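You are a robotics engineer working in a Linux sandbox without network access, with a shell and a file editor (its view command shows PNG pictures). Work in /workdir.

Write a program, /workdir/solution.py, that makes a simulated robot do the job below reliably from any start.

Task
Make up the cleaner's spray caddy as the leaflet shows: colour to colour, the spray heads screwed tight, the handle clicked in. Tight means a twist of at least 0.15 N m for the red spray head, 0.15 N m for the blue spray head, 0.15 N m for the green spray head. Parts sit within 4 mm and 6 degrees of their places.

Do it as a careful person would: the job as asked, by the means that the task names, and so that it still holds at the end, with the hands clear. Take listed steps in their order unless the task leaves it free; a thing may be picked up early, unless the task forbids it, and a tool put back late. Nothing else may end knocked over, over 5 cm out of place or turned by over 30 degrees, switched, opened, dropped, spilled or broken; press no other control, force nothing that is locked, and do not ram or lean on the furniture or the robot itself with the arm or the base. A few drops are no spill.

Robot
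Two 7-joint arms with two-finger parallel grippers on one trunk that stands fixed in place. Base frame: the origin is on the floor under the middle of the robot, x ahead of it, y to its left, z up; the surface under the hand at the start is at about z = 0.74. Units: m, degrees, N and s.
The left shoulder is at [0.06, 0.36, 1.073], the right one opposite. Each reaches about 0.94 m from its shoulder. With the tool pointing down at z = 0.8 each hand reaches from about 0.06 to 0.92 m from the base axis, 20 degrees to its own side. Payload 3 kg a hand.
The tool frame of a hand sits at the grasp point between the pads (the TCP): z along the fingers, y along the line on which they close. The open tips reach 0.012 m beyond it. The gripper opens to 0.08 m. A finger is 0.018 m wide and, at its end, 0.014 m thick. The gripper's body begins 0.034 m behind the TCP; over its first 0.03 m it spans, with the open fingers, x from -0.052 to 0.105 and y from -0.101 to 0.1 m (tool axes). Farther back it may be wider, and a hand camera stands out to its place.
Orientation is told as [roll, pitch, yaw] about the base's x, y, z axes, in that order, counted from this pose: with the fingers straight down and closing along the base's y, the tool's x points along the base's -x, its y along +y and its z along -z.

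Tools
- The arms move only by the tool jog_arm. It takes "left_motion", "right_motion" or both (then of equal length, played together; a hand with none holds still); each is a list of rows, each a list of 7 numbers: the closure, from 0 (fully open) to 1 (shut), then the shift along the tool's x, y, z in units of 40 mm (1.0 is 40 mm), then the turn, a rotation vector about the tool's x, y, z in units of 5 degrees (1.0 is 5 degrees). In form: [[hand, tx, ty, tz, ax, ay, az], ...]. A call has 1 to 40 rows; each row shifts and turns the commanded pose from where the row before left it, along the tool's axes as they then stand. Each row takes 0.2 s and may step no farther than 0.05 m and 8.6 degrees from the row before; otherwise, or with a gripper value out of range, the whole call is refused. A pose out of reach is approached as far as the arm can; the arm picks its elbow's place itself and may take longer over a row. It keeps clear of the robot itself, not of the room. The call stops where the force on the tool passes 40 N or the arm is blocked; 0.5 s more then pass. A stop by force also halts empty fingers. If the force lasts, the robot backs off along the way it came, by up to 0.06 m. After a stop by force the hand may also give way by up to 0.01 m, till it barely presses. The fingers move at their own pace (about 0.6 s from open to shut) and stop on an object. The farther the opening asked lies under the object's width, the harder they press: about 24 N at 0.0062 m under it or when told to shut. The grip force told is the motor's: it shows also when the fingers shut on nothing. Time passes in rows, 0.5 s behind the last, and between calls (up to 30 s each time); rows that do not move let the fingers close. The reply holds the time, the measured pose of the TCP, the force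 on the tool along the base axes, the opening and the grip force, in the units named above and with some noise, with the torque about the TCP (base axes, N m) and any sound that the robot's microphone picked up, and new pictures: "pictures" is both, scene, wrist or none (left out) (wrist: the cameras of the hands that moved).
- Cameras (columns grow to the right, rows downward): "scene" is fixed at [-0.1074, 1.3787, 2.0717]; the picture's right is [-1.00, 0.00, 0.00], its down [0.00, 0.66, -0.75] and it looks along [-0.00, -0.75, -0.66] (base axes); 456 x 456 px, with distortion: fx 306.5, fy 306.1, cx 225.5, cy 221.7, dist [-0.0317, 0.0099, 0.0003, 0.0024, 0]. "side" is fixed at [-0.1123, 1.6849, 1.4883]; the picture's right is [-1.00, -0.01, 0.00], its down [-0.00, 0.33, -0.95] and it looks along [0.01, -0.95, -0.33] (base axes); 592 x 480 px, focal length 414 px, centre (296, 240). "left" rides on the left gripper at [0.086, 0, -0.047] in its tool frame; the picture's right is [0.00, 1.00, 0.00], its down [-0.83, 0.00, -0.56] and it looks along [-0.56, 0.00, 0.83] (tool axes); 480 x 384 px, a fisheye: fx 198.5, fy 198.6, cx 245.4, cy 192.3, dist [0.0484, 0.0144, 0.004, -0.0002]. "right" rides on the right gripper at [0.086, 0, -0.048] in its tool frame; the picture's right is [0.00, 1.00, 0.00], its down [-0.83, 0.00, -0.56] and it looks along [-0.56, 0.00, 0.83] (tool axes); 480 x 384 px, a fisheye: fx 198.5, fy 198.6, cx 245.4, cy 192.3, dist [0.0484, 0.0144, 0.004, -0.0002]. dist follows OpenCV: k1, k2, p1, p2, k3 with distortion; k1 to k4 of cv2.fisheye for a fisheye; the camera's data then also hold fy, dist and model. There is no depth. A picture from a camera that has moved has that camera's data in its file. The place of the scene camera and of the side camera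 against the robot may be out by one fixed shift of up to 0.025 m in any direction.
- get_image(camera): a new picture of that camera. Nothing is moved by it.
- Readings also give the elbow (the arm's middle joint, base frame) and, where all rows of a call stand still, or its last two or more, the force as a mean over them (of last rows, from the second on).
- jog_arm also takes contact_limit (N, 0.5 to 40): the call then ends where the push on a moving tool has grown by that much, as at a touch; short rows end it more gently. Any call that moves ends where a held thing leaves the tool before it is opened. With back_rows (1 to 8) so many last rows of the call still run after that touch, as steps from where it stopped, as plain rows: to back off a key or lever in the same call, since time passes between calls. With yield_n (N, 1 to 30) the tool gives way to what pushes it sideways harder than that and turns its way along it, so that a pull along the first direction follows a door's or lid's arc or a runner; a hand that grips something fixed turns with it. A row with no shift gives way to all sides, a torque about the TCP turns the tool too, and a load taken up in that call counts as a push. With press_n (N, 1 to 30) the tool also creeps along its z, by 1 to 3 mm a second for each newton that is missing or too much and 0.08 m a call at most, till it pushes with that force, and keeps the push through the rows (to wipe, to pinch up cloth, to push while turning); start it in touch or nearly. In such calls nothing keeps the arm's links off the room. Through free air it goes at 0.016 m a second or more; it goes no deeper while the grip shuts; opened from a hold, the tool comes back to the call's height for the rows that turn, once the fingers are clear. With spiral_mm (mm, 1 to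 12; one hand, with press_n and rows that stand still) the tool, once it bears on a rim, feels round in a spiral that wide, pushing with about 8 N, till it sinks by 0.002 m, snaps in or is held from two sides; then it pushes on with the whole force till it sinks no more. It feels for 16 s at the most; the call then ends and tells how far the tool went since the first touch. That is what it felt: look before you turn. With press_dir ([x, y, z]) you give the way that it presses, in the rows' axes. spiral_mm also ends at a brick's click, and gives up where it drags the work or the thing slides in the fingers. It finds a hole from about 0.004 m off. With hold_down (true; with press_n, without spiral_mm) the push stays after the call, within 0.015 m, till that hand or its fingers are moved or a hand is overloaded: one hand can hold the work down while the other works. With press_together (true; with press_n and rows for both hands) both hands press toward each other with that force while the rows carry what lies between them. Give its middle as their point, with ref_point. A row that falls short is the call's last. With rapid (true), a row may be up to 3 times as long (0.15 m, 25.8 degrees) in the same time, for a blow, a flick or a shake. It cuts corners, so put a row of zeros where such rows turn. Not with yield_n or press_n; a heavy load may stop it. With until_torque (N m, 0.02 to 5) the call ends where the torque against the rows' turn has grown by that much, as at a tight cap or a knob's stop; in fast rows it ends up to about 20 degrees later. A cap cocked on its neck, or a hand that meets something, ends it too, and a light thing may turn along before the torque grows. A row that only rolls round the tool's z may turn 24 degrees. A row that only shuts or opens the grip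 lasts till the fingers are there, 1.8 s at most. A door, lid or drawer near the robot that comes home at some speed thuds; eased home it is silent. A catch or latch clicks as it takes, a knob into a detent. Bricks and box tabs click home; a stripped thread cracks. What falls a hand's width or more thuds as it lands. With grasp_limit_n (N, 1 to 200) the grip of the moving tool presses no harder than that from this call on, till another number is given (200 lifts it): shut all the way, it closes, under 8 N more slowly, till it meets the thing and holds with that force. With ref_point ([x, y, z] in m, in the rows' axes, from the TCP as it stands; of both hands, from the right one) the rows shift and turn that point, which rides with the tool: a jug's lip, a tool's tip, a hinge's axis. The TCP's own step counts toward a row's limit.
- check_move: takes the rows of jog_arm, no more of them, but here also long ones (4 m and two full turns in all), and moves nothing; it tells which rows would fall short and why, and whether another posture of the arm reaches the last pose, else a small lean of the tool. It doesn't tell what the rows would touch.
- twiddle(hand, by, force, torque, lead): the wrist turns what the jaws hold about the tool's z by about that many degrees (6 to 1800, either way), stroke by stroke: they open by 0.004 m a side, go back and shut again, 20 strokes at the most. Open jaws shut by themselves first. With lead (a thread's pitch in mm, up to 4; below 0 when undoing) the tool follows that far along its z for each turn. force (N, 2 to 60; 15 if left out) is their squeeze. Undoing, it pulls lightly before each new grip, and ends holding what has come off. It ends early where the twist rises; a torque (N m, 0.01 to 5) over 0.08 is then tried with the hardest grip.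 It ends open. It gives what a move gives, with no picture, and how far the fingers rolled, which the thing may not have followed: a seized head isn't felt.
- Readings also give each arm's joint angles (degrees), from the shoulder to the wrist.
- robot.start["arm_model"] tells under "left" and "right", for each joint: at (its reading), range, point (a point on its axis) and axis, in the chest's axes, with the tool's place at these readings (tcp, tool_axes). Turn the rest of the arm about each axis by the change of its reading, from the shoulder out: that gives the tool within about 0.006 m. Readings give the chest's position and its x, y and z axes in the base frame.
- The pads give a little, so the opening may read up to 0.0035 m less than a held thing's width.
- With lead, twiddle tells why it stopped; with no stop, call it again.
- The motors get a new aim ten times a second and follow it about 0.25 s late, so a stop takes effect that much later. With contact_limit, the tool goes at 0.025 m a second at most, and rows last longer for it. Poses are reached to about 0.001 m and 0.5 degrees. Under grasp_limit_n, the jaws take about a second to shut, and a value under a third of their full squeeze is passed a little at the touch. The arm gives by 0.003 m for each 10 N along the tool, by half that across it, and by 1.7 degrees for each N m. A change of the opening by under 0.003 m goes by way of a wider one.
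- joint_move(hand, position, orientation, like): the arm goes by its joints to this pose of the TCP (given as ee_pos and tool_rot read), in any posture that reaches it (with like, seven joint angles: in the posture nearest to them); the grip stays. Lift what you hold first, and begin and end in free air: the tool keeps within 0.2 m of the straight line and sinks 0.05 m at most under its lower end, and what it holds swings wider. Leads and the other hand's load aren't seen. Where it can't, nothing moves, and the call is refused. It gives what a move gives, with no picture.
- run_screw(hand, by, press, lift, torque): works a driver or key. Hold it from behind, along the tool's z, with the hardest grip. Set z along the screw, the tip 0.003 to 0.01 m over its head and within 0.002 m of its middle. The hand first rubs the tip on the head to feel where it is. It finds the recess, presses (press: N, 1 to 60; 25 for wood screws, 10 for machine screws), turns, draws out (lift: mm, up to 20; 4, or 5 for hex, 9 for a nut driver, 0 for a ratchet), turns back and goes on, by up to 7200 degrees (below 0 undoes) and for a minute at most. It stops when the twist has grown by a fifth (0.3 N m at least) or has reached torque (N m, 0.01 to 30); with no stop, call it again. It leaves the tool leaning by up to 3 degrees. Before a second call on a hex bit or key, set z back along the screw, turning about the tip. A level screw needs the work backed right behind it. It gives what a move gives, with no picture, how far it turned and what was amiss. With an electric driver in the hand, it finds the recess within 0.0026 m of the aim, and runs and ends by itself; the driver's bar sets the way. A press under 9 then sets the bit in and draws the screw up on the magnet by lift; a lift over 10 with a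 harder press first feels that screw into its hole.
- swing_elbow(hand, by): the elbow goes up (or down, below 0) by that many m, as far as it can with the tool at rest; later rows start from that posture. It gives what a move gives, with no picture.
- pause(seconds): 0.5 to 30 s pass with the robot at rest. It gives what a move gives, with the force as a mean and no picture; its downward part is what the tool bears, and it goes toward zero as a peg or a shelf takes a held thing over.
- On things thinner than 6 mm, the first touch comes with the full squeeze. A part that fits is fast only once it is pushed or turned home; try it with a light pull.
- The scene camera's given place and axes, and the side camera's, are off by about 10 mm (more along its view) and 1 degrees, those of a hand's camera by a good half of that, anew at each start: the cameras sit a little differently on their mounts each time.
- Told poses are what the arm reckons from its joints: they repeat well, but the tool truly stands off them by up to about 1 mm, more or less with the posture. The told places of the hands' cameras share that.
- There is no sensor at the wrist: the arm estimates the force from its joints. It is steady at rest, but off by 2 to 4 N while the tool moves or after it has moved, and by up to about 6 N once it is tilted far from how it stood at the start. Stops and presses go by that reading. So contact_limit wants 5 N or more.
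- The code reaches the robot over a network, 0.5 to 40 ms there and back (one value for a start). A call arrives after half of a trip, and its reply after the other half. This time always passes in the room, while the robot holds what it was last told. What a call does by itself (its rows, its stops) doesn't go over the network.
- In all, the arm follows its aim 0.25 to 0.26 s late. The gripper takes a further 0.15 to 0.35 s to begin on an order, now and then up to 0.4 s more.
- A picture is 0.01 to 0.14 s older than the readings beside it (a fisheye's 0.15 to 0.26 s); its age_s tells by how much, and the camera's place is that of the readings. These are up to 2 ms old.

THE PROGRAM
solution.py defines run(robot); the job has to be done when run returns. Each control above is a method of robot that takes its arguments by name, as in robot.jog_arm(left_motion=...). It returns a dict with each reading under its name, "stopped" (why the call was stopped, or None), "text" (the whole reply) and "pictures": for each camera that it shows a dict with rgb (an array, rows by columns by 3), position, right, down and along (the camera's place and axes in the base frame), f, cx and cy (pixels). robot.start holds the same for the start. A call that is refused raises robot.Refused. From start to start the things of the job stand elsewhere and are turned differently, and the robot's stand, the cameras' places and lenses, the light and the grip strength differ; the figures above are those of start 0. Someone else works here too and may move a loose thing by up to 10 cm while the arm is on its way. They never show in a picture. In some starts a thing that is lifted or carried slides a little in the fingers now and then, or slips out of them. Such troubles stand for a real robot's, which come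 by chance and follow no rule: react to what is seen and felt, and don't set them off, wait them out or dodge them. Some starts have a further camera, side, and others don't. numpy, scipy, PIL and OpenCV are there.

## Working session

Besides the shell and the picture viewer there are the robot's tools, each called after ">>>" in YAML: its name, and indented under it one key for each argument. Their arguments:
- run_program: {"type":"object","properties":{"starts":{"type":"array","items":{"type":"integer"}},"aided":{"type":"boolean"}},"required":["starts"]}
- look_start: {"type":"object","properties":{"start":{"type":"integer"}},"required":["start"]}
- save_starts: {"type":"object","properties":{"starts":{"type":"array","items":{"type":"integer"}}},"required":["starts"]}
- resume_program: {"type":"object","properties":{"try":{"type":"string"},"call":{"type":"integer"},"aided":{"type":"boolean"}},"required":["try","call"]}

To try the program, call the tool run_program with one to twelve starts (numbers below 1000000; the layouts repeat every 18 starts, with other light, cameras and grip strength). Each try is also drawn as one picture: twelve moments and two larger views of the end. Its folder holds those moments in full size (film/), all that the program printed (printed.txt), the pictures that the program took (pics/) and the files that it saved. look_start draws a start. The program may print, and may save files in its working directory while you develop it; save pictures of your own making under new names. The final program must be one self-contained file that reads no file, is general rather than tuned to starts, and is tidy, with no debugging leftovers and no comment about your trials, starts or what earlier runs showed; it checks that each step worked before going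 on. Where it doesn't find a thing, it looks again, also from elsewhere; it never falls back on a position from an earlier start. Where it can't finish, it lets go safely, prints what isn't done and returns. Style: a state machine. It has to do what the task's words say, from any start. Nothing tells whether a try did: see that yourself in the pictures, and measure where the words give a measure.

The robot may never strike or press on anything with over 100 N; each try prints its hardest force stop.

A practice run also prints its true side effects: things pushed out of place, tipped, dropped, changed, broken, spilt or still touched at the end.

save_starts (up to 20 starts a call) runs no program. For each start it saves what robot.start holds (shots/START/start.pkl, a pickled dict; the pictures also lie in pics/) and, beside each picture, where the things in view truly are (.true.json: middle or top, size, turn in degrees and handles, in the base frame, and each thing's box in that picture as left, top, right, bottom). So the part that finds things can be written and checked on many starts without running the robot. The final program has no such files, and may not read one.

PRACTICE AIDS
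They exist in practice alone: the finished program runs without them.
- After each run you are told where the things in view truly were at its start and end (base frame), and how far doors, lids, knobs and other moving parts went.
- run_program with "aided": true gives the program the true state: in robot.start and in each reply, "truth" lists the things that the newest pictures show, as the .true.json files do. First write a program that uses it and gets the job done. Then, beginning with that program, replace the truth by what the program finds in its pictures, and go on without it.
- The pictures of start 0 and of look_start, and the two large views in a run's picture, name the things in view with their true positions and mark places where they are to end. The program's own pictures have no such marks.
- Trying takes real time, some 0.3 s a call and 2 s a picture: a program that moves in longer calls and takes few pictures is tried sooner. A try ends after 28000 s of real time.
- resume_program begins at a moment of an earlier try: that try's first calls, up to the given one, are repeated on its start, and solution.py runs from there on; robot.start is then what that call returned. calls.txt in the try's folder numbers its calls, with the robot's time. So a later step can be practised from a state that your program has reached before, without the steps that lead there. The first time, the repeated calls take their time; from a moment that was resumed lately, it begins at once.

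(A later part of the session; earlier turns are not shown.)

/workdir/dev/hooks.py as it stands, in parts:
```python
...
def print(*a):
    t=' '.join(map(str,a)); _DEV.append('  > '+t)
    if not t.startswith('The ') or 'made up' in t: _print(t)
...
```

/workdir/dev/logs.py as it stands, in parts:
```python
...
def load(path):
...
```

```bash
cd /workdir/dev; cat src/70_job.py
```

```text
# --------------------------------------------------------------------------- the state machine

STATIONS = [(0.48, 0.30, 0, 15), (0.62, 0.35, -30, 15), (0.77, 0.33, 0, 5),
            (0.74, 0.12, 0, 5), (0.60, 0.10, -60, 15), (0.45, 0.05, 0, 15)]  # x, y, yaw, pitch
SURVEY_HEIGHT = 1.04
TOUCH = 7  # N
STOP_TWIST, TIGHT_TWIST = 0.4, 0.25  # N m: well over the 0.15 asked, as the reading is rough
MOST_TROUBLES = 7  # for each part


class State(Enum):
    SURVEY = auto()
    CHOOSE = auto()
    FETCH_CADDY = auto()
    PICK = auto()
    SET_ASIDE = auto()
    PUT_IN = auto()
    SCREW = auto()
    CLICK = auto()
    INSPECT = auto()
    RECOVER = auto()
    END = auto()


class Job:
    """Each state is the method of its name, which returns the next state or raises Trouble."""

    def __init__(self, robot):
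        readings = dict(robot.start)
        self.arms = [Arm(robot, side, readings) for side in ("left", "right")]
        self.arm = self.arms[1]
        self.bench = Bench()
        self.calibrated = False
        self.part = self.plan = None
        self.troubles = Counter()

    def run(self, state=State.SURVEY):
        while state is not State.END:
            try:
                state = getattr(self, state.name.lower())()
            except Trouble as trouble:
                print(f"{state.name}: {trouble}")
                self.troubles[self.part] += 1
                state = State.RECOVER
            if self.troubles[self.part] > MOST_TROUBLES:
                state = State.END
        self.end()

    # ---- moves that several states use

    def use(self, arm):
        """Go on with this arm; the other one waits out of the way."""
        if arm is not self.arm:
            self.travel(self.arm.parking, settle=False)
            self.arm = arm

    def travel(self, goal, settle=True):
        arm = self.arm
        arm.raise_elbow()
        arm.follow(self.bench.obstacles(arm.load and arm.load.thing).route(arm, goal), settle)

    def look_from(self, pose):
        self.travel(pose)
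        return self.arm.look()

    def look_around(self, point):
        """Views of a point from four sides."""
        arm, views = self.arm, []
        obstacles = self.bench.obstacles(arm.load and arm.load.thing)
        for yaw, pitch in ((60, 0), (-30, -15), (-90, 20), (-160, 0)):
            turned = tool_pose(point, heading(point - arm.shoulder) + yaw * arm.outward, pitch)
            pose = turned @ shift([0.026, 0, -0.2])
            pose = arm.drawn_in(raised(pose, max(0, 0.97 - pose[2, 3])), 0.02)
            while obstacles.arm_clearance(arm, pose, arm.opening, arm.load) < AMPLE_GAP:
                pose = arm.drawn_in(raised(pose, 0.02), 0.02)
            views.append(self.look_from(pose))
        return views

    def approach(self, thing, grasp, freedom=ON_TABLE):
        """Go before a grasp and look whether the thing and its neighbours are still as they were."""
        bench = self.bench
        view = self.look_from(backed_off(thing.pose @ grasp.taking))
        for other in bench.known(thing):
            if other.distance(thing.middle) < 0.12 and has_gone(other, view, bench.known(other)):
                raise Trouble(f"the {other.name} is no longer where it was")
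        pose = bench.track(thing, [view], freedom)
        if pose is None or apart(pose, thing.pose)[0] > 8 * MM:
            raise Trouble(f"the {thing.name} is no longer where it was")
        thing.pose = pose

    def grip(self, thing, grasp):
        arm, tool = self.arm, thing.pose @ grasp.taking
        arm.set_opening(grasp.opening)
        arm.move(backed_off(tool, 0.045))
        if arm.push(0.045 * tool[:3, 2], 1.5 * TOUCH, step=4.5 * MM) and apart(arm.pose, tool)[0] > 3 * MM:
            raise Trouble(f"the fingers met something on their way to the {thing.name}")
        arm.set_opening(0)
        if not -4 * MM < arm.opening - grasp.width < (4 + 0.4 * abs(grasp.skew)) * MM:
            raise Trouble(f"the fingers did not close on the {thing.name} as they should")
        miss = inverse(arm.pose) @ tool  # closing, the jaws centre the thing and square it up
        grip = shift(miss[:3, 3] * (1, 0, 1)) @ turn(rotation_of(miss) * Y) @ inverse(grasp.tool)
        arm.load = Load(thing, grasp, grip, thing.pose)

    def let_go(self):
        self.arm.release()
        self.arm.move(self.arm.drawn_in(backed_off(self.arm.aim)), settle=True)

    def watch_grip(self, view):
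        """See how the load sits in the fingers now."""
        arm, thing = self.arm, self.arm.load.thing
        others, best = self.bench.known(thing), (0.0, None)
        slips = [(drop, swung, [3, 1, 3, 1.5, 6, 1], (14, 10, 6, 4, 3, 2, 2))
                 for drop, swung in itertools.product((0, 8, 16), (0, -12, 12, -25, 25))]
        for drop, swung, freedom, reaches in [(0, 0, [0.6, 0.3, 0.6, 0.2, 0.3, 0.2], (5, 3, 2, 2))] + slips:
            trial = thing.at(raised(view.tool @ turn(swung * Y) @ arm.load.grip, -drop * MM))
            share = fit(trial, [view], freedom, others, reaches, view.tool)
            score = match(trial, [view], others, share)
            if score > best[0] + 0.1:
                best = score, trial.pose
            if score > 0.8:
                break
        if best[0] < 0.4:
            raise Trouble(f"the {thing.name} is not to be seen in the fingers")
        arm.load = arm.load._replace(grip=inverse(view.tool) @ best[1])
        arm.check_load()

    def tool_for(self, pose):
        """Where the tool has to be for its load to be at a pose."""
        return pose @ inverse(self.arm.load.grip)

    # ---- the states

    def survey(self):
        """Look the table over with both hands. Each further survey looks from other places."""
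        bench, views = self.bench, []
        change = (0, 1, -1)[self.troubles[self.part] % 3]
        for arm in self.arms:
            self.use(arm)
            arm.set_opening(FULL_OPENING)
            for x, y, yaw, pitch in STATIONS:
                position = [x - 0.04 * abs(change), (y + 0.07 * change) * arm.outward, SURVEY_HEIGHT]
                views.append(self.look_from(tool_pose(position, (yaw - 40 * change) * arm.outward, pitch)))
            if not self.calibrated and calibrate(bench.caddy, views, self.arms) < 0.4:
                continue
            views += self.look_around(bench.caddy.middle)
        if not self.calibrated:
            self.calibrated = calibrate(bench.caddy, views, self.arms) > GOOD_MATCH
            if not self.calibrated:
                raise Trouble("the caddy is not to be seen")
        bench.find_caddy(views)
        bench.review(views)
        bench.find_parts(views)
        return State.CHOOSE

    def choose(self):
        """Take up the first step of the leaflet that is not done."""
        bench = self.bench
        self.part = next((part for part in bench.parts if not part.done), None)
        if self.part is None:
            return State.INSPECT
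        if self.part.placed:
            return State.SCREW if self.part.fastening == "thread" else State.CLICK
        if bench.strain(bench.caddy.pose, self.arms) > 0:
            self.plan = plan_pull(bench, self.arms)
            if self.plan:
                return State.FETCH_CADDY
        return State.PICK

    def fetch_caddy(self):
        """Pull the caddy within reach."""
        bench, plan = self.bench, self.plan
        self.troubles[self.part] += 1
        self.use(plan.arm)
        self.approach(bench.caddy, plan.grasp)
        self.grip(bench.caddy, plan.grasp)
        self.arm.move(shift((plan.end - plan.start)[:3, 3]) @ self.arm.aim, step=6 * MM)
        self.let_go()
        bench.find_caddy(self.look_around(bench.caddy.middle))
        return State.CHOOSE

    def pick(self):
        bench, part = self.bench, self.part
        lift = part.shape.rack + HOVER
        for _ in range(12):
            plan = plan_move(part, bench.place_of(part), self.arms, bench.obstacles(part))
            self.use(plan.arm)
            start, end = plan.start @ plan.grasp.tool, plan.end @ plan.grasp.tool
            if not self.arm.accepts(start):
                self.arm.refused.append(start)
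            elif not self.arm.accepts(start, end):
                self.arm.refused.append(end)
            else:
                break
        self.plan, part.pose = plan, plan.start
        self.approach(part, plan.grasp)
        self.grip(part, plan.grasp)
        self.arm.move(self.arm.drawn_in(raised(self.arm.aim, lift)), step=0.01)
        return State.PUT_IN if plan.final else State.SET_ASIDE

    def set_aside(self):
        """Put the part down on the table, to take it anew from there."""
        self.troubles[self.part] += 0.5
        self.put_down(self.plan.end)
        return State.CHOOSE

    def put_down(self, pose):
        arm, height = self.arm, self.arm.load.thing.shape.rack + HOVER
        self.watch_grip(self.look_from(self.tool_for(raised(pose, height))))
        arm.move(self.tool_for(raised(pose, height - 0.015)))
        arm.push(-(height - 0.014) * Z, TOUCH)
        self.let_go()
        self.part.pose = pose

    def put_in(self):
        """Line the part up over its place by sight, let it in by touch, and see that it sits."""
        arm, bench, part = self.arm, self.bench, self.part
        height = part.depth + HOVER
        clear = max([height] + [(other.pose - self.plan.end)[2, 3] + other.shape.height + 0.012
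                                for other in bench.parts if other.placed])
        view = self.look_from(arm.drawn_in(self.tool_for(raised(self.plan.end, clear))))
        self.watch_grip(view)
        if not bench.track_caddy([view]):
            bench.find_caddy(self.look_around(bench.caddy.middle))
        obstacles = bench.obstacles(part)
        grasp = arm.load.grasp
        cost, twin = min(((obstacles.effort(arm, self.tool_for(raised(bench.place_of(part), grasp.slide) @ twin),
                                            grasp.opening, height - grasp.slide), twin)
                          for twin in twins(part.shape, np.eye(4))), key=lambda option: option[0])
        if cost == np.inf:
            raise Trouble(f"the {part.name} cannot be put in as it is held now")
        self.travel(self.tool_for(raised(bench.place_of(part) @ twin, height)))
        for _ in range(3):
            view = arm.look()
            self.watch_grip(view)
            if not bench.track_caddy([view]):
                raise Trouble("the caddy is no longer where it was")
            for base in part.onto:
                fit(base, [view], [1.5, 1.5, 0.3, 0, 0, 2], bench.known(base), (4, 3, 2, 2))
            seated = self.tool_for(bench.place_of(part) @ twin)
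            distance, angle = apart(raised(seated, height), arm.pose)
            if distance < 2.5 * MM and angle < 1.5:
                break
            arm.move(raised(seated, height), step=0.01, settle=True)
        arm.heard = ""
        self.insert(raised(seated, grasp.slide), part.depth - grasp.slide)
        self.let_go()
        part.turned = 0.0
        view = arm.look()
        bench.track_caddy([view])
        if not bench.confirm(part, [view]):
            raise Trouble(f"the {part.name} is not seen to sit in its place")
        print(f"The {part.name} is in.")
        return State.CHOOSE

    def insert(self, seated, depth):
        """Let the load down till the tool is at `seated`. Where it meets a rim, try beside that."""
        arm, part = self.arm, self.part
        ahead = unit(seated[:3, 0] * (1, 1, 0))
        tries = [0 * Z] + [carry(turn(angle * Z), ahead) * radius * MM
                           for radius, angles in ((1.2, (0, 180, 60, 240, 120, 300)), (2.3, range(0, 360, 36)))
                           for angle in angles]
        height = depth + 8 * MM
        lag = (arm.aim - arm.pose)[:3, 3] * (1, 1, 0)
        for offset in tries:
            aim = shift(offset + lag) @ seated
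            arm.follow([raised(arm.aim, max(0, height - (arm.aim - seated)[2, 3]))]
                       + arm.line(raised(arm.aim, height - (arm.aim - seated)[2, 3]), raised(aim, height)))
            for force in (TOUCH, 1.5 * TOUCH):
                arm.push(-((arm.aim - seated)[2, 3] + MM) * Z, force)
                left = (arm.pose - seated)[2, 3]
                if left < 3.5 * MM:
                    return
                if left > depth - 3 * MM or part.fastening == "thread":
                    break
            lag = (arm.aim - arm.pose)[:3, 3] * (1, 1, 0)
            height = left + 4 * MM
        raise Trouble(f"the {part.name} does not go in")

    def screw(self):
        """Give the spray head a stroke of its thread."""
        bench, head = self.bench, self.part
        obstacles = bench.obstacles(head, *head.onto)
        strokes = []
        for arm, grasp in itertools.product(self.arms, SCREWING_GRASPS):
            tool = head.pose @ grasp.tool
            if obstacles.effort(arm, tool, grasp.opening, 0) < np.inf:
                room = WIDEST_ROLL + arm.posture(tool).roll
                strokes.append((room + 200 * (arm is self.arm and room > 60), room, arm, grasp))
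        if not strokes:
            raise Trouble(f"no hand gets at the {head.name} to turn it")
        _, room, arm, grasp = max(strokes, key=lambda stroke: stroke[0])
        self.use(arm)
        view = self.look_from(backed_off(head.pose @ grasp.tool))
        pose = bench.track(head, [view], [2, 2, 0.5, 0, 0, 10]) if bench.track_caddy([view]) else None
        if pose is None:
            raise Trouble(f"the {head.name} is no longer where it was")
        head.pose = turn(swing(pose[:3, 2], Z), carry(pose, 0.04 * Z)) @ pose
        self.grip(head, grasp)
        room = min(room, WIDEST_ROLL + arm.roll)
        free_run = THREAD_TURN - 30 - head.turned
        angle, pace = (min(room, free_run), 8) if free_run > 10 else (min(room, max(free_run + 50, 25)), 3)
        start = arm.pose
        poses = [arm.aim @ shift(THREAD_PITCH * some / 360 * Z) @ turn(some * Z)
                 for some in np.linspace(0, angle, int(angle / pace) + 2)[1:]]
        stopped = arm.jog(poses, until_torque=STOP_TWIST)
        if stopped and "torque" in stopped and free_run <= 10:
            arm.jog([arm.aim @ turn(some * Z) for some in (1, 2, 3, 3, 3)])
        head.turned += wrap(heading(start[:3, 0]) - heading(arm.pose[:3, 0]), angle / 2)
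        arm.check_load()
        moment = arm.reading("moment")[2]
        arm.set_opening(grasp.opening)
        moment -= arm.reading("moment")[2]
        self.let_go()
        if abs(moment) > TIGHT_TWIST and head.turned > THREAD_TURN - 20:
            head.fastened = True
            print(f"The {head.name} is tight: {abs(moment):.2f} N m after {head.turned:.0f} degrees.")
        elif stopped and free_run > 10 and stopped != OUT_OF_REACH or head.turned > THREAD_TURN + 120:
            raise Trouble(f"the {head.name} does not run on its thread")
        return State.CHOOSE

    def click(self):
        """Press the handle home with the shut fingertips."""
        bench, handle = self.bench, self.part
        obstacles = bench.obstacles(handle)
        top = carry(handle.pose, HANDLE.height * Z) + 12 * MM * Z
        tools = [tool_pose(top, heading(handle.pose[:3, 0]) + yaw) for yaw in range(0, 360, 90)]
        cost, arm, tool = min(((obstacles.effort(arm, tool, 0, 0) + (arm is not self.arm), arm, tool)
                               for arm in self.arms for tool in tools), key=lambda option: option[0])
        if cost == np.inf:
            raise Trouble("no hand gets at the handle to press it")
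        self.use(arm)
        self.travel(backed_off(tool), settle=False)
        arm.set_opening(0)
        arm.move(backed_off(tool, 8 * MM))
        pressed = arm.push(-0.02 * Z, 22, step=MM)
        above = (arm.pose - bench.place_of(handle))[2, 3] - HANDLE.height - 12 * MM
        arm.move(backed_off(tool))
        snapped = any("snap" in arm.heard or "click" in arm.heard for arm in self.arms)
        if not pressed or above > (3 if snapped else 1.2) * MM:
            raise Trouble("the handle has not clicked in")
        handle.fastened = True
        print("The handle has clicked in.")
        return State.CHOOSE

    def inspect(self):
        """Look the finished caddy over from all sides."""
        bench = self.bench
        self.arm.set_opening(FULL_OPENING)
        views = self.look_around(bench.caddy.middle + 0.06 * Z)
        bench.find_caddy(views)
        bench.review(views)
        if not all(part.done for part in bench.parts):
            raise Trouble("the caddy is not as the leaflet shows")
        return State.END

    def recover(self):
        """Get the hand free, then try again with the load or look the table over anew."""
        arm = self.arm
        if arm.holds() and arm.load.thing is self.part and not self.part.placed:
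            arm.move(arm.drawn_in(raised(arm.aim, np.clip(0.95 - self.part.pose[2, 3], 0, self.part.depth + HOVER))), step=0.01)
            if self.plan.final and self.troubles[self.part] % 3 < 2:
                return State.PUT_IN
            self.put_down(arm.load.origin)
        else:
            arm.load = None
            arm.set_opening(arm.opening + 16 * MM)
            arm.move(arm.drawn_in(backed_off(arm.aim, np.clip(SURVEY_HEIGHT - arm.aim[2, 3], 0, APPROACH))))
        return State.SURVEY

    def end(self):
        """Leave nothing in the hand, get the hands clear, and tell how things stand."""
        try:
            if self.arm.holds() and not self.part.placed:
                self.put_down(self.arm.load.origin)
            elif self.arm.load:
                self.let_go()
            self.travel(self.arm.parking)
        except Trouble as trouble:
            print(f"END: {trouble}")
        undone = [part.name for part in self.bench.parts if not part.done]
        print(f"Not done: {', '.join(undone)}." if undone else "The caddy is made up.")


def run(robot):
    Job(robot).run()
```

```bash
cd /workdir/dev; for f in build.py ed.py hooks.py rec.py replay.py tx.py d3.py env.py p1.py par.sh truth.py; do echo "=== $f"; cat $f; done; ls ../runs
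```

```text
=== build.py
"""build.py final | dev [RUNDIR CALL STATE] [-x extra.py]"""
import sys,glob,pickle,base64,zlib
a=sys.argv[1:]; extra=''
if '-x' in a: i=a.index('-x'); extra=open(a[i+1]).read(); a=a[:i]
src='\n\n\n'.join(open(f).read().strip('\n') for f in sorted(glob.glob('/workdir/dev/src/*.py')))+'\n'
if a[0]=='dev':
    src+=open('/workdir/dev/rec.py').read()+open('/workdir/dev/hooks.py').read()
    if len(a)>1:
        s=pickle.load(open(f'/workdir/runs/{a[1]}/snap.pkl','rb'))[int(a[2]),a[3]]
        src+=f"\nimport base64 as _b,zlib as _z\n_RESUME=_pk.loads(_z.decompress(_b.b64decode({base64.b64encode(zlib.compress(pickle.dumps((a[3],s))))!r})))\n"
    else: src+='\n_RESUME=None\n'
    src+=extra
compile(src,'s','exec'); open('/workdir/solution.py','w').write(src)
=== ed.py
def rep(f,*pairs):
    f='/workdir/dev/src/'+[n for n in __import__('os').listdir('/workdir/dev/src') if n.startswith(str(f))][0]; s=open(f).read()
    for a,b in zip(pairs[::2],pairs[1::2]):
        assert s.count(a)==1,(s.count(a),a); s=s.replace(a,b)
    open(f,'w').write(s)
def cut(f,a,b,new):
    f='/workdir/dev/src/'+[n for n in __import__('os').listdir('/workdir/dev/src') if n.startswith(str(f))][0]; s=open(f).read()
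    assert s.count(a)==1,(s.count(a),a); i=s.index(a); j=s.index(b,i+1) if b else len(s); open(f,'w').write(s[:i]+new+s[j:])
=== hooks.py

# ---- dev hooks
_NAME={'handle':'black carrying handle','squeegee':'small yellow squeegee','brush':'keyboard brush','caddy':'spray caddy'}
_tn=lambda n: _NAME.get(n,n.replace('bottle','label bottle'))
_DEV=[]; _SNAP={}; _print=print
def print(*a):
    t=' '.join(map(str,a)); _DEV.append('  > '+t)
    if not t.startswith('The ') or 'made up' in t: _print(t)
def dlog(*a): _DEV.append(' '.join(str(np.round(x,1)) if isinstance(x,np.ndarray) else f'{x:.3f}' if isinstance(x,float) else str(x) for x in a))
def snapshot(job):
    b=job.bench; P=b.parts; gi=lambda t,g:(t.grasps if t in P else CADDY_GRASPS)
    def gd(g): return dict(vars(g))
    pl=job.plan
    return dict(arms=[dict(mount=a.mount,aim=a.aim,closure=a.closure,refused=list(a.refused),load=a.load and (a.load.thing.name,gd(a.load.grasp),a.load.grip,a.load.origin)) for a in job.arms],
      arm=job.arms.index(job.arm),caddy=b.caddy.pose,parts=[{k:v for k,v in vars(p).items() if k in('pose','placed','fastened','turned','sure')} for p in P],leaflets=[l.pose for l in b.leaflets],clutter=b.clutter,
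      part=job.part and P.index(job.part),plan=pl and (pl.cost,job.arms.index(pl.arm),gd(pl.grasp),pl.start,pl.end,pl.final),calibrated=job.calibrated,rd={k:v for k,v in job.arm.readings.items() if k not in('pictures','truth')})
def restore(job,s):
    b=job.bench; P=b.parts; b.caddy.pose=s['caddy']; b.clutter=s['clutter']; b.leaflets=[Thing('leaflet',LEAFLET,l) for l in s['leaflets']]
    def G(d): g=Grasp.__new__(Grasp); vars(g).update(d); return g
    for p,d in zip(P,s['parts']): vars(p).update(d)
    for a,d in zip(job.arms,s['arms']):
        vars(a).update(d); l=d['load']
        if l: a.load=Load([t for t in [b.caddy,*P] if t.name==l[0]][0],G(l[1]),l[2],l[3])
    job.arm=job.arms[s['arm']]; job.part=None if s['part'] is None else P[s['part']]; pl=s['plan']; job.plan=pl and Plan(pl[0],job.arms[pl[1]],G(pl[2]),*pl[3:]); job.calibrated=s['calibrated']
def _err(R,t):
    u=R.truth.get(_tn(t.name))
    if not u or t.pose is None: return ''
    return f"{t.name} err {np.round((t.middle-u['centre'])/MM,1)} tilt {t.lean:.1f}/{u['tilt']} yaw {heading(t.pose[:3,0]):.1f}/{wrap(u['yaw']-90*('head' in t.name)):.1f} foot {u['foot_top_z'][0]}"
def hook(job,R):
    def wrap_state(n,f):
        def g():
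            _SNAP[len(R.log)-1,n]=snapshot(job); t0=_time.process_time()
            if n!='choose': dlog(f'[{len(R.log)-1} {R.clock}s] {n.upper()}',job.part and job.part.name)
            try: return f()
            except Trouble as e: dlog(f'  !! [{len(R.log)-1}]',e); raise
            finally:
                if n=='pick' and job.plan: pl=job.plan; dlog('  plan',pl.arm.side,f'cost {pl.cost:.1f} w {pl.grasp.width/MM:.0f} skew {pl.grasp.skew} lean {angle_between((pl.start@pl.grasp.tool)[:3,2],-Z):.0f} final {pl.final} opening {job.arm.opening}')
                if n in('survey','inspect'):
                    for t in job.bench.known():
                        if _err(R,t): dlog('  ',_err(R,t))
                elif n!='choose' and job.part and _err(R,job.part): dlog('  ',_err(R,job.part))
        return g
    for s in State:
        n=s.name.lower()
        if n!='end': setattr(job,n,wrap_state(n,getattr(job,n)))
    wg=job.watch_grip
    def watch(view):
        g=job.arm.load.grip; r=wg(view); d=job.arm.load.grip@inverse(g); dlog(f'  grip [{len(R.log)-1}]',d[:3,3]/MM,rotation_of(d),_err(R,job.arm.load.thing)); return r
    job.watch_grip=watch
    for a in job.arms:
        def push(offset,force,*r,_p=a.push,_a=a,**k):
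            p0=_a.pose; res=_p(offset,force,*r,**k); dlog(f'  push [{len(R.log)-1}] {np.linalg.norm(offset)/MM:.1f} went {apart(p0,_a.pose)[0]/MM:.1f} hit {res} z {_a.pose[2,3]:.4f} F',_a.reading('ft_force')); return res
        a.push=push
def run(robot):
    R=Recorder(robot); t0=_time.time(); first=State.SURVEY
    if _RESUME: R.start={**_RESUME[1]['rd'],**R.start}
    job=Job(R)
    if _RESUME: restore(job,_RESUME[1]); first=State[_RESUME[0].upper()]
    hook(job,R)
    try: _MAIN(job,R) if '_MAIN' in globals() else job.run(first)
    except Exception: print(_tb.format_exc()[-700:]); dlog(_tb.format_exc())
    for i,(n,k,r) in enumerate(R.log):
        if r.get('heard'): dlog('heard',i,r.get('heard'))
    dlog('calls',len(R.log),'clock',R.clock,'real',round(_time.time()-t0))
    R.save(); open('dev.txt','w').write('\n'.join(_DEV)+'\n'); _pk.dump(_SNAP,open('snap.pkl','wb'))
=== rec.py

# ---- dev recorder
import pickle as _pk, time as _time, traceback as _tb
class Recorder:
    def __init__(s,robot):
        s.r=robot; s.Refused=robot.Refused; s.start=robot.start; s.log=[('start',{},s.pack(robot.start))]; s.truth={}; s.note(robot.start); s.clock=0
    def note(s,r):
        s.fresh={t['name']:t for t in r.get('truth') or []}; s.truth.update(s.fresh); s.clock=r.get('clock',getattr(s,'clock',0))
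    def pack(s,r):
        r=dict(r); r['pictures']={c:{**p,'rgb':cv2.imencode('.png',p['rgb'])[1]} for c,p in (r.get('pictures') or {}).items() if c in('left','right')}; return r
    def __getattr__(s,name):
        def f(**k):
            try: r=getattr(s.r,name)(**k)
            except s.r.Refused as e: s.log.append((name,k,{'refused':str(e)})); raise
            s.log.append((name,k,s.pack(r))); s.note(r); return r
        return f
    def save(s): _pk.dump(s.log,open('log.pkl','wb'))
=== replay.py
from env import *
exec(open('/workdir/dev/rec.py').read()); exec(open('/workdir/dev/hooks.py').read())
print=_print
class Done(Exception): pass
class Replay:
    class Refused(Exception): pass
    def __init__(s,run,call=0):
        s.L=pickle.load(open(f'/workdir/runs/{run}/log.pkl','rb')); s.S=pickle.load(open(f'/workdir/runs/{run}/snap.pkl','rb')); s.i=call; s.start=s.L[0][2]; s.stop=10**9
    def reply(s,i):
        r=dict(s.L[i][2]); r['pictures']={c:{**p,'rgb':cv2.imdecode(p['rgb'],1)} for c,p in (r.get('pictures') or {}).items()}; return r
    def rd(s,i):
        d={}
        for n,k,r in s.L[:i+1]: d.update(r)
        return d
    def truth(s,i): return {t['name']:t for n,k,r in s.L[:i+1] for t in r.get('truth') or []}
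    def job(s,call,state=None):
        key=max((k for k in s.S if k[0]<=call and state in(None,k[1])),key=lambda k:(k[0],k[1]!='choose')); s.start={**s.L[0][2],**s.S[key]['rd']}; j=Job(s); restore(j,s.S[key]); s.i=key[0]; s.key=key; return j
    def view(s,j,i):
        c=s.L[i][1]['camera']; a=j.arms[c=='right']; a.readings.update(s.rd(i)); return View(s.reply(i)['pictures'][c],a)
    def views(s,j,a,b): return [s.view(j,i) for i in range(a,min(b+1,len(s.L))) if s.L[i][0]=='get_image']
    def __getattr__(s,name):
        def f(**k):
            s.i+=1
            if s.i>s.stop or s.L[s.i][0]!=name: raise Done(s.i,name)
            return s.reply(s.i)
        return f
=== tx.py
import sys,pickle,numpy as np
L=pickle.load(open(f'/workdir/runs/{sys.argv[1]}/log.pkl','rb'))
for i in eval(sys.argv[2]):
    n,k,r=L[i]; side='left' if 'left_motion' in k else 'right' if 'right_motion' in k else None
    ex={a:b for a,b in r.items() if not a.startswith(('left_','right_','chest')) and a not in('text','truth','pictures','taken') and b}
    if not side: print(i,n,k,ex); continue
    m=np.array(k[side+'_motion'])
    print(i,n[:3],side[0],len(m),'c',m[-1,0].round(2),(m[:,1:].sum(0)*[40,40,40,5,5,5]).round(1).tolist(),{a:b for a,b in k.items() if 'motion' not in a} or '',*[r.get(side+'_'+q) for q in('ee_pos','tool_rot','ft_force','moment','gripper_width')+(('joint angles',) if len(sys.argv)>3 else ())],[b if len(a)>20 else (a,b) for a,b in ex.items() if a!='clock'])
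=== d3.py
"""d3.py run:call ... draws the belief on the last picture before the call"""
from replay import *
ims=[]
for a in sys.argv[1:]:
    run,i=a.split(':'); i=int(i); R=Replay(run); j=R.job(i)
    while R.L[i][0]!='get_image': i-=1
    v=R.view(j,i)
    if j.arm.load: j.arm.load.thing.pose=v.tool@j.arm.load.grip
    ims.append(draw(v,j.bench.known(),sc=1.5))
mont(ims,2 if len(ims)<5 else 3)
=== env.py
import glob,sys,time,pickle
sys.path.insert(0,'/workdir/dev')
for _f in sorted(glob.glob('/workdir/dev/src/*.py')): exec(compile(open(_f).read(),_f,'exec'))
from mont import mont
import logs
np.set_printoptions(precision=2,suppress=True,linewidth=170)
class FakeArm:
    def __init__(s,side): s.side=side; s.mount=np.eye(4)
    def set(s,rd):
        r,p,y=rd[s.side+'_tool_rot']; s.pose=tool_pose(rd[s.side+'_ee_pos'],y,p)@turn(-r*X); s.opening=rd[s.side+'_gripper_width']; return s
def views_of(V,arms): return [View(v['pic'],arms[v['side']].set(v['rd'])) for v in V]
COL=('red','blue','green')
SH={'spray caddy':CADDY,'keyboard brush':BRUSH,'small yellow squeegee':SQUEEGEE,'black carrying handle':HANDLE}
for c in COL: SH[c+' label bottle']=bottle_shape(c); SH[c+' refill']=refill_shape(c); SH[c+' spray head']=head_shape(c)
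def true_thing(t):
    sh=SH[t['name']]; R=turn((t['yaw']-90*('head' in t['name']))*Z)
    P=shift(t['centre'])@R@shift(-sh.middle); P[2,3]=t['foot_top_z'][0]
    return Thing(t['name'],sh,P)
def draw(v,things,centre=None,half=60,sc=3,edges=False):
    im=np.clip(v.colours*170,0,255).astype(np.uint8)
    if centre is None: o=np.zeros(2); size=v.size
    else: o=(v.project(centre)-half).round(); size=np.array([2*half,2*half])
    M=np.array([[sc,0,-o[0]*sc+(sc-1)/2],[0,sc,-o[1]*sc+(sc-1)/2]],float); im=cv2.warpAffine(im,M,tuple((size*sc).astype(int)),flags=cv2.INTER_CUBIC)
    for t in things:
        for paint,p,n in v.outlines(t,[u for u in things if u is not t]):
            for q in (v.project(p)@M[:,:2].T+M[:,2]).round().astype(int):
                if sc>2: cv2.circle(im,tuple(q),1,(0,255,255),-1)
                elif 0<=q[0]<im.shape[1] and 0<=q[1]<im.shape[0]: im[q[1],q[0]]=(0,255,255)
    return np.ascontiguousarray(im[::-1,::-1])
def d6(a,b): return np.r_[(a[:3,3]-b[:3,3])/MM,rotation_of(a@inverse(b))]
def old_views(run,arms):
    S=pickle.load(open(f'/workdir/runs/{run}/shots.pkl','rb')); out=[]
    for p in S:
        a=arms[p['cam']]
        if 'pose' in p: a.pose=shift(p['pose'][0]); a.pose[:3,:3]=p['pose'][1]
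        a.opening=p.get('width',.08); v=View(p,a); v.tag=p['tag']; v.truth={t['name']:t for t in p.get('truth') or []}; out.append(v)
    return out
def scene(s):
    V,T=logs.load(f'/workdir/runs/012_start{s}'); arms={k:FakeArm(k) for k in('left','right')}
    for k,m in pickle.load(open(f'/workdir/runs/012_start{s}/mount.pkl','rb')).items(): arms[k].mount=m
    return views_of(V,arms),T
NAME={'handle':'black carrying handle','squeegee':'small yellow squeegee','brush':'keyboard brush','caddy':'spray caddy'}
tn=lambda n: NAME.get(n,n.replace('bottle','label bottle'))
def bench_of(s,upto=None):
    L=pickle.load(open(f'/workdir/runs/012_start{s}/log.pkl','rb')); rd=L[0][2]
    arms=[Arm(None,k,rd) for k in('left','right')]; b=Bench()
    b.caddy.pose,P,Lf,b.clutter=pickle.load(open(f'/workdir/runs/012_start{s}/bench.pkl','rb'))
    for p,q in zip(b.parts,P): p.pose=q
    b.leaflets=[Thing('leaflet',LEAFLET,l) for l in Lf]
    for p in b.parts:
        if upto is None or p.name==upto: break
        p.pose=raised(b.place_of(p),-p.travel); p.placed=p.fastened=True
    return b,arms,p
def why(b,arms,p,pose=None,lift=.025,n=8):
    pose=p.pose if pose is None else pose; out=[]; O=b.obstacles(p)
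    obs={t.name:Obstacles([t],np.zeros((0,3))) for t in b.known(p)+b.leaflets[:1]}; obs['clutter']=Obstacles([],b.clutter)
    if len(b.leaflets)>1: obs['leaflet2']=Obstacles(b.leaflets[1:],np.zeros((0,3)))
    for tw in twins(p.shape,pose):
      for i,g in enumerate(p.grasps):
        tool=tw@g.taking; lean=angle_between(tool[:3,2],-Z)
        if lean>62 or abs(tool[2,1])>.5: continue
        H=hand_solids(round(g.opening/MM)); ends=[tool,backed_off(tool),raised(tool,lift)]
        gaps=[(o.gap([h],e),k,j,ie) for k,o in obs.items() for j,h in enumerate(H) for ie,e in enumerate(ends)]+[(min(carry(tool,h.corners)[:,2].min() for h in H)-TABLE,'table',0,0),(b.obstacles().wall-max(carry(e,h.corners)[:,0].max() for h in H for e in ends),'wall',0,0)]
        m=min(gaps)
        out.append((min(m[0],.71-min(max(a.posture(e).stretch for e in ends) for a in arms)),f'g{i} w{g.width/MM:.0f} lean {lean:.0f} gap {m[0]/MM:.1f} {m[1:]} '+' '.join(f"{a.side[0]}: st {max(a.posture(e).stretch for e in ends):.3f} roll {a.posture(tool).roll:.0f} ac {[round(float(O.arm_clearance(a,e,g.opening))/MM) for e in ends+[backed_off(tool,.0275)]]}" for a in arms[:1])))
    for _,t in sorted(out,reverse=True)[:n]: print('   ',t)
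=== p1.py
from env import *
NAME={'handle':'black carrying handle','squeegee':'small yellow squeegee','brush':'keyboard brush','caddy':'spray caddy'}
tn=lambda n: NAME.get(n,n.replace('bottle','label bottle'))
for s in eval(sys.argv[1]):
    L=pickle.load(open(f'/workdir/runs/012_start{s}/log.pkl','rb')); rd=L[0][2]
    arms=[Arm(None,k,rd) for k in('left','right')]
    import os
    f=f'/workdir/runs/012_start{s}/bench.pkl'
    b=Bench()
    if not os.path.exists(f):
        vs,T=scene(s); t0=time.time(); b.caddy.pose=dict(pickle.load(open(f'/workdir/runs/012_start{s}/found.pkl','rb')))['spray caddy']
        b.find_caddy(vs); b.find_parts(vs); print('found in',round(time.time()-t0,1),[round(float(np.linalg.norm(p.middle-T[tn(p.name)]['centre'])/MM),1) for p in b.parts])
        pickle.dump((b.caddy.pose,[p.pose for p in b.parts],[l.pose for l in b.leaflets],b.clutter),open(f,'wb'))
    b.caddy.pose,P,Lf,b.clutter=pickle.load(open(f,'rb'))
    for p,q in zip(b.parts,P): p.pose=q
    b.leaflets=[Thing('leaflet',LEAFLET,l) for l in Lf]
    print('== start',s,'strain',round(b.strain(b.caddy.pose,arms),3))
    if b.strain(b.caddy.pose,arms)>0:
        t0=time.time(); pl=plan_pull(b,arms); print('pull',pl and (pl.arm.side,(pl.end-pl.start)[:3,3]),round(time.time()-t0,1))
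        if pl: b.move_caddy(pl.end); print(b.strain(b.caddy.pose,arms))
    for p in b.parts:
        for k in range(4):
            t0=time.time()
            try: pl=plan_move(p,b.place_of(p),arms,b.obstacles(p))
            except Trouble as e: print('   ',e,round(time.time()-t0,1)); break
            a,c=pl.start@pl.grasp.tool,pl.end@pl.grasp.tool
            print(f'  {p.name:17} {pl.arm.side:5} cost {pl.cost:.1f} g{p.grasps.index(pl.grasp)} lean {angle_between(a[:3,2],-Z):.0f}->{angle_between(c[:3,2],-Z):.0f} final {pl.final} t {time.time()-t0:.1f}', '' if pl.final else pl.end[:3,3])
            p.pose=pl.end
            if pl.final: break
        p.pose=raised(b.place_of(p),-p.travel); p.placed=p.fastened=True
=== par.sh
export OMP_NUM_THREADS=1 OPENBLAS_NUM_THREADS=1
python3 $1 "$2" > /tmp/a.txt 2>&1 &
python3 $1 "$3" > /tmp/b.txt 2>&1; wait; cat /tmp/a.txt /tmp/b.txt
=== truth.py
import json,glob,pickle
def truth(s):
    T={}
    for f in glob.glob(f'/workdir/shots/{s}/pics/*.true.json'):
        for t in json.load(open(f))['things']:
            T[(t['name'],tuple(t['centre']))]=t
    return list(T.values())
if __name__=='__main__':
  for s in range(18):
    d=pickle.load(open(f'/workdir/shots/{s}/start.pkl','rb'))
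    print('==',s,list(d['pictures']),d['left_ee_pos'],d['right_ee_pos'],d['chest position'],d['chest axes'][0],d['pictures']['scene']['position'])
    for t in sorted(truth(s),key=lambda t:t['name']):
        print('  ',t['name'],t['centre'],t['size'],t['yaw'],t['tilt'],t['foot_top_z'],{k:v for k,v in t.items() if k not in('name','centre','size','yaw','tilt','foot_top_z','box')} or '')
002_start0
003_start16
004_start10
005_start28
006_start0
007_start0
008_start0
009_start0
010_start0
011_start0
012_start11
012_start12
012_start13
012_start15
012_start2
012_start5
013_start10
013_start13
014_start10
014_start13
015_start13
016_start0
016_start11
016_start12
016_start15
016_start2
016_start5
```

```bash
cd /workdir/dev; export OMP_NUM_THREADS=1 OPENBLAS_NUM_THREADS=1; python3 d3.py 016_start12:65 016_start15:44; sed -n '/PICK/,$p' ../runs/016_start12/dev.txt | grep -v " err " | head -20; grep -n "!!" ../runs/016_start12/dev.txt | head; python3 tx.py 016_start5 "range(250,263)" j
```

```text
[42 69.9s] PICK red bottle
  push [49] 45.0 went 45.3 hit False z 0.8430 F [-1.0, -1.9, 1.7]
  plan right cost 1.4 w 52 skew 0 lean 0 final True opening 0.0515
[51 105.9s] PUT_IN red bottle
  push [57] 45.0 went 43.4 hit True z 0.8491 F [-1.0, -1.6, 0.6]
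  > The red bottle is in.
[60 121.6s] PICK blue bottle
  !! [65] the blue bottle is no longer where it was
  plan left cost 3.1 w 52 skew 0 lean 15 final True opening 0.0799
  > PICK: the blue bottle is no longer where it was
[65 131.7s] RECOVER blue bottle
[66 132.9s] SURVEY blue bottle
[109 205.2s] PICK blue bottle
  !! [114] the blue bottle is no longer where it was
  plan left cost 3.1 w 52 skew 0 lean 15 final True opening 0.0799
  > PICK: the blue bottle is no longer where it was
[114 224.4s] RECOVER blue bottle
[115 225.7s] SURVEY blue bottle
[157 297.1s] PICK blue bottle
  !! [163] the blue bottle is no longer where it was
26:  !! [65] the blue bottle is no longer where it was
47:  !! [114] the blue bottle is no longer where it was
68:  !! [163] the blue bottle is no longer where it was
89:  !! [211] the blue bottle is no longer where it was
110:  !! [260] the blue bottle is no longer where it was
131:  !! [310] the blue bottle is no longer where it was
152:  !! [359] the blue bottle is no longer where it was
173:  !! [408] the blue bottle is no longer where it was
250 che l 11 c 0.0 [-3.5, -0.0, 55.1, 4.4, 8.2, 455.9]  None None None None None None ['row 8, 9, 10, 11 (row 8: joint 5, 7 at its end (1 is at the shoulder); short by 0.002 m and 21.0 degrees; another posture of the arm reaches the last pose)']
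251 che l 11 c 0.0 [-4.2, 1.9, 51.8, 8.3, 4.5, 443.6]  None None None None None None ['row 8, 9, 10, 11 (row 8: joint 5, 7 at its end (1 is at the shoulder); short by 0.003 m and 20.0 degrees; another posture of the arm reaches the last pose)']
252 che l 11 c 0.0 [-3.1, -1.2, 55.4, 2.4, 9.8, 462.0]  None None None None None None ['row 8, 9, 10, 11 (row 8: joint 5, 7 at its end (1 is at the shoulder); short by 0.002 m and 17.0 degrees; another posture of the arm reaches the last pose)']
253 che l 7 c 0.0 [16.0, 0.5, 54.4, 10.7, -10.8, 269.6]  None None None None None None []
254 che l 9 c 0.0 [233.5, -359.4, -75.8, 10.7, -10.8, 312.5]  None None None None None None ['row 8, 9 (row 8: joint 5, 6 at its end (1 is at the shoulder); short by 0.079 m and 7.0 degrees; another posture of the arm reaches the last pose)']
255 che l 11 c 0.0 [-4.5, 2.7, 49.0, 10.3, 2.5, 437.4]  None None None None None None ['row 7, 8, 9, 10, 11 (row 7: joint 5, 6 at its end (1 is at the shoulder); short by 0.006 m and 40.0 degrees; another posture of the arm reaches the last pose)']
256 che l 12 c 0.0 [-2.8, -1.9, 55.1, 1.1, 10.7, 466.0]  None None None None None None ['row 9, 10, 11, 12 (row 9: joint 5, 7 at its end (1 is at the shoulder); short by 0.002 m and 13.0 degrees; another posture of the arm reaches the last pose)']
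257 che l 7 c 0.0 [16.7, -2.1, 52.5, 7.3, -13.5, 263.4]  None None None None None None ['row 6, 7 (row 6: joint 5, 6 at its end (1 is at the shoulder); short by 0.005 m and 22.0 degrees; another posture of the arm reaches the last pose)']
258 swing_elbow {'hand': 'left', 'by': 0.14234235374506188} {'clock': 518.6, 'left hand out of reach, approached as far as the arm can': 'row 1'}
259 jog l 9 c 0.0 [-52.7, 18.9, -274.1, -18.1, 43.5, -45.0]  [0.3877, 0.474, 0.939] [-9.5, -26.7, -23.7] [0.6, -1.2, -2.4] [0.07, 0.0, -0.07] 0.08 [-112.6, 19.4, 77.0, 139.3, -163.1, -32.8, 102.9] ['row 4 (row 4: joint 5, 6 at its end (1 is at the shoulder); short by 0.026 m and 6.0 degrees)', [310.0, -20.0]]
260 jog l 3 c 0.0 [0.0, 0.0, -55.0, 0.0, 0.0, 0.0]  [0.386, 0.4736, 0.9413] [-9.5, -26.7, -23.3] [0.9, -1.7, -3.2] [0.05, 0.02, -0.07] 0.08 [-114.1, 18.8, 78.1, 139.7, -162.4, -33.0, 102.6] ['row 1 (row 1: joint 5, 6 at its end (1 is at the shoulder); short by 0.016 m and 0.0 degrees)', [310.0, -20.0]]
261 jog l 3 c 0.0 [0.0, 0.0, -55.0, 0.0, 0.0, 0.0]  [0.3851, 0.4744, 0.9432] [-8.7, -26.9, -23.7] [1.1, -0.9, -3.3] [0.09, 0.04, -0.1] 0.08 [-116.7, 19.3, 81.0, 139.9, -163.8, -32.6, 103.8] ['row 1 (row 1: joint 5, 6 at its end (1 is at the shoulder); short by 0.016 m and 0.0 degrees)', [310.0, -20.0]]
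262 jog l 3 c 0.0 [0.0, 0.0, -55.0, 0.0, 0.0, 0.0]  [0.3843, 0.4748, 0.9453] [-8.7, -26.9, -23.7] [0.3, -1.8, -2.6] [0.14, 0.09, -0.09] 0.08 [-117.7, 19.0, 81.9, 140.1, -163.5, -32.9, 103.5] ['row 1 (row 1: joint 5, 6 at its end (1 is at the shoulder); short by 0.016 m and 0.0 degrees)', [310.0, -20.0]]
```

View /workdir/view/a.png

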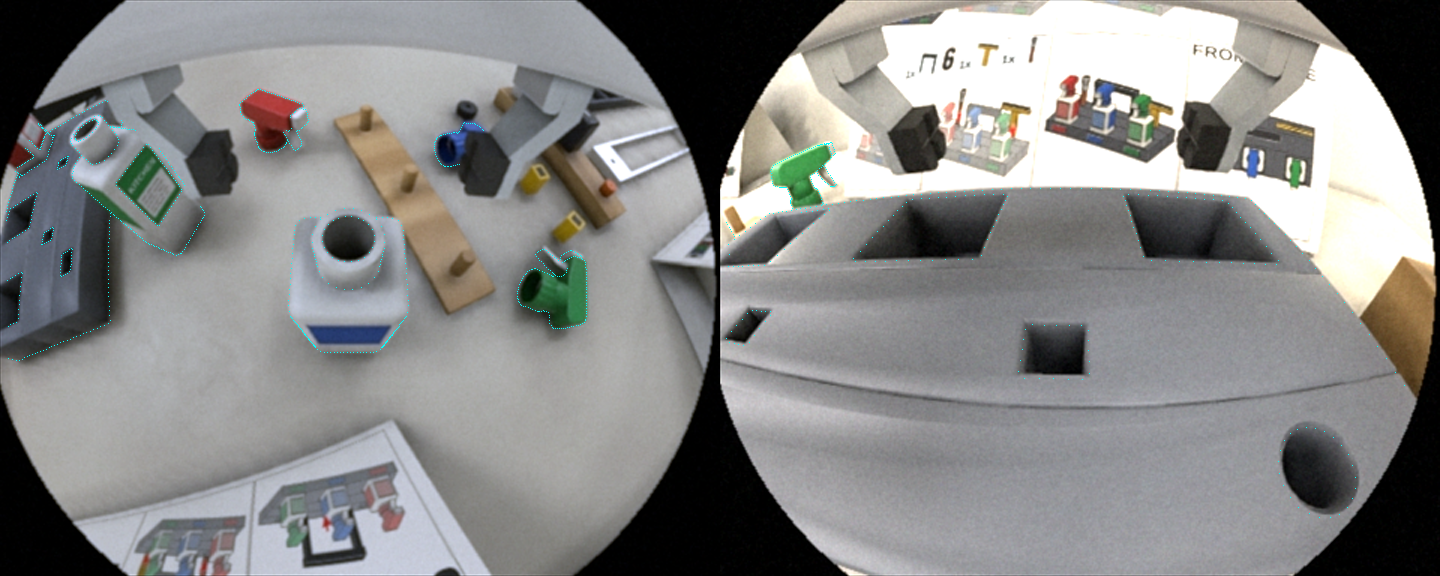

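```bash
cd /workdir/dev; export OMP_NUM_THREADS=1 OPENBLAS_NUM_THREADS=1; cat > d4.py <<'E'
import pickle,sys,numpy as np
L=pickle.load(open(f'/workdir/runs/{sys.argv[1]}/log.pkl','rb'))
if len(sys.argv)>3:
    for s in('left','right'):
        for k,v in L[0][2]['arm_model'][s].items(): print(s,k,np.round(v,4).tolist())
for i in eval(sys.argv[2]):
    n,k,r=L[i]; side='left' if 'left_motion' in k else 'right' if 'right_motion' in k else k.get('hand')
    if side and n!='check_move': print(i,n[:5],side[0],round(k.get('by',0),2),np.round(r[side+'_ee_pos'],2),np.round(r[side+'_tool_rot']),np.round(r[side+'_joint angles']),np.round(r[side+'_elbow'],2))
E
python3 d4.py 016_start5 "list(range(205,240))+[258]" m; grep -v " err " ../runs/016_start5/dev.txt | sed -n '/blue spray/,+14p' | head -24
```

```text
left at [6.0, 5.56, 4.42, 114.7, -0.55, 59.73, 10.67]
left range [[-164.0, 164.0], [-99.0, 99.0], [-164.0, 164.0], [6.0, 174.0], [-164.0, 164.0], [-33.0, 179.0], [-209.0, 119.0]]
left point [[0.06, 0.36, 0.0], [0.06, 0.36, 0.0], [0.0904, 0.3568, 0.3145], [0.1712, 0.3419, 0.3065], [0.5382, 0.2737, 0.1844], [0.5382, 0.2737, 0.1844], [0.6247, 0.2575, 0.0775]]
left axis [[0.0, 0.0, -1.0], [0.1045, 0.9945, 0.0], [-0.0963, 0.0101, -0.9953], [0.1804, 0.9836, -0.0075], [-0.849, 0.1596, 0.5037], [0.1852, 0.9827, 0.0009], [-0.0006, -0.0007, 1.0]]
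[218 452.8s] PICK blue spray head
  push [225] 45.0 went 45.5 hit False z 0.7610 F [-0.4, -0.5, -1.1]
  plan left cost 10.8 w 74 skew 0 lean 0 final False opening 0.0735
[227 468.0s] SET_ASIDE blue spray head
  push [232] 11.0 went 9.8 hit True z 0.7610 F [0.2, -1.0, -1.6]
[234 483.8s] PICK blue spray head
  push [240] 45.0 went 45.3 hit False z 0.7574 F [-0.2, 0.5, -2.6]
  plan left cost 7.9 w 74 skew 0 lean 49 final False opening 0.0735
[242 495.2s] SET_ASIDE blue spray head
  push [246] 11.0 went 9.4 hit False z 0.7929 F [1.8, -1.4, 0.8]
[248 508.5s] PICK blue spray head
  !! [259] the left arm did not get there: a pose was out of reach
  plan left cost 7.9 w 74 skew 0 lean 49 final False opening 0.08
  > PICK: the left arm did not get there: a pose was out of reach
[259 520.4s] RECOVER blue spray head
[260 521.1s] RECOVER blue spray head
  !! [261] the left arm did not get there: a pose was out of reach
  > RECOVER: the left arm did not get there: a pose was out of reach
[261 521.8s] RECOVER blue spray head
  !! [262] the left arm did not get there: a pose was out of reach
  > RECOVER: the left arm did not get there: a pose was out of reach
[262 522.6s] RECOVER blue spray head
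  !! [263] the left arm did not get there: a pose was out of reach
  > RECOVER: the left arm did not get there: a pose was out of reachTraceback (most recent call last):
  File "/workdir/dev/d4.py", line 5, in <module>
    for k,v in L[0][2]['arm_model'][s].items(): print(s,k,np.round(v,4).tolist())
                                                          ~~~~~~~~^^^^^
    return _wrapfunc(a, 'round', decimals=decimals, out=out)
    return _wrapit(obj, method, *args, **kwds)
    result = getattr(arr, method)(*args, **kwds)
numpy._core._exceptions._UFuncOutputCastingError: Cannot cast ufunc 'multiply' output from dtype('float64') to dtype('bool') with casting rule 'same_kind'
```

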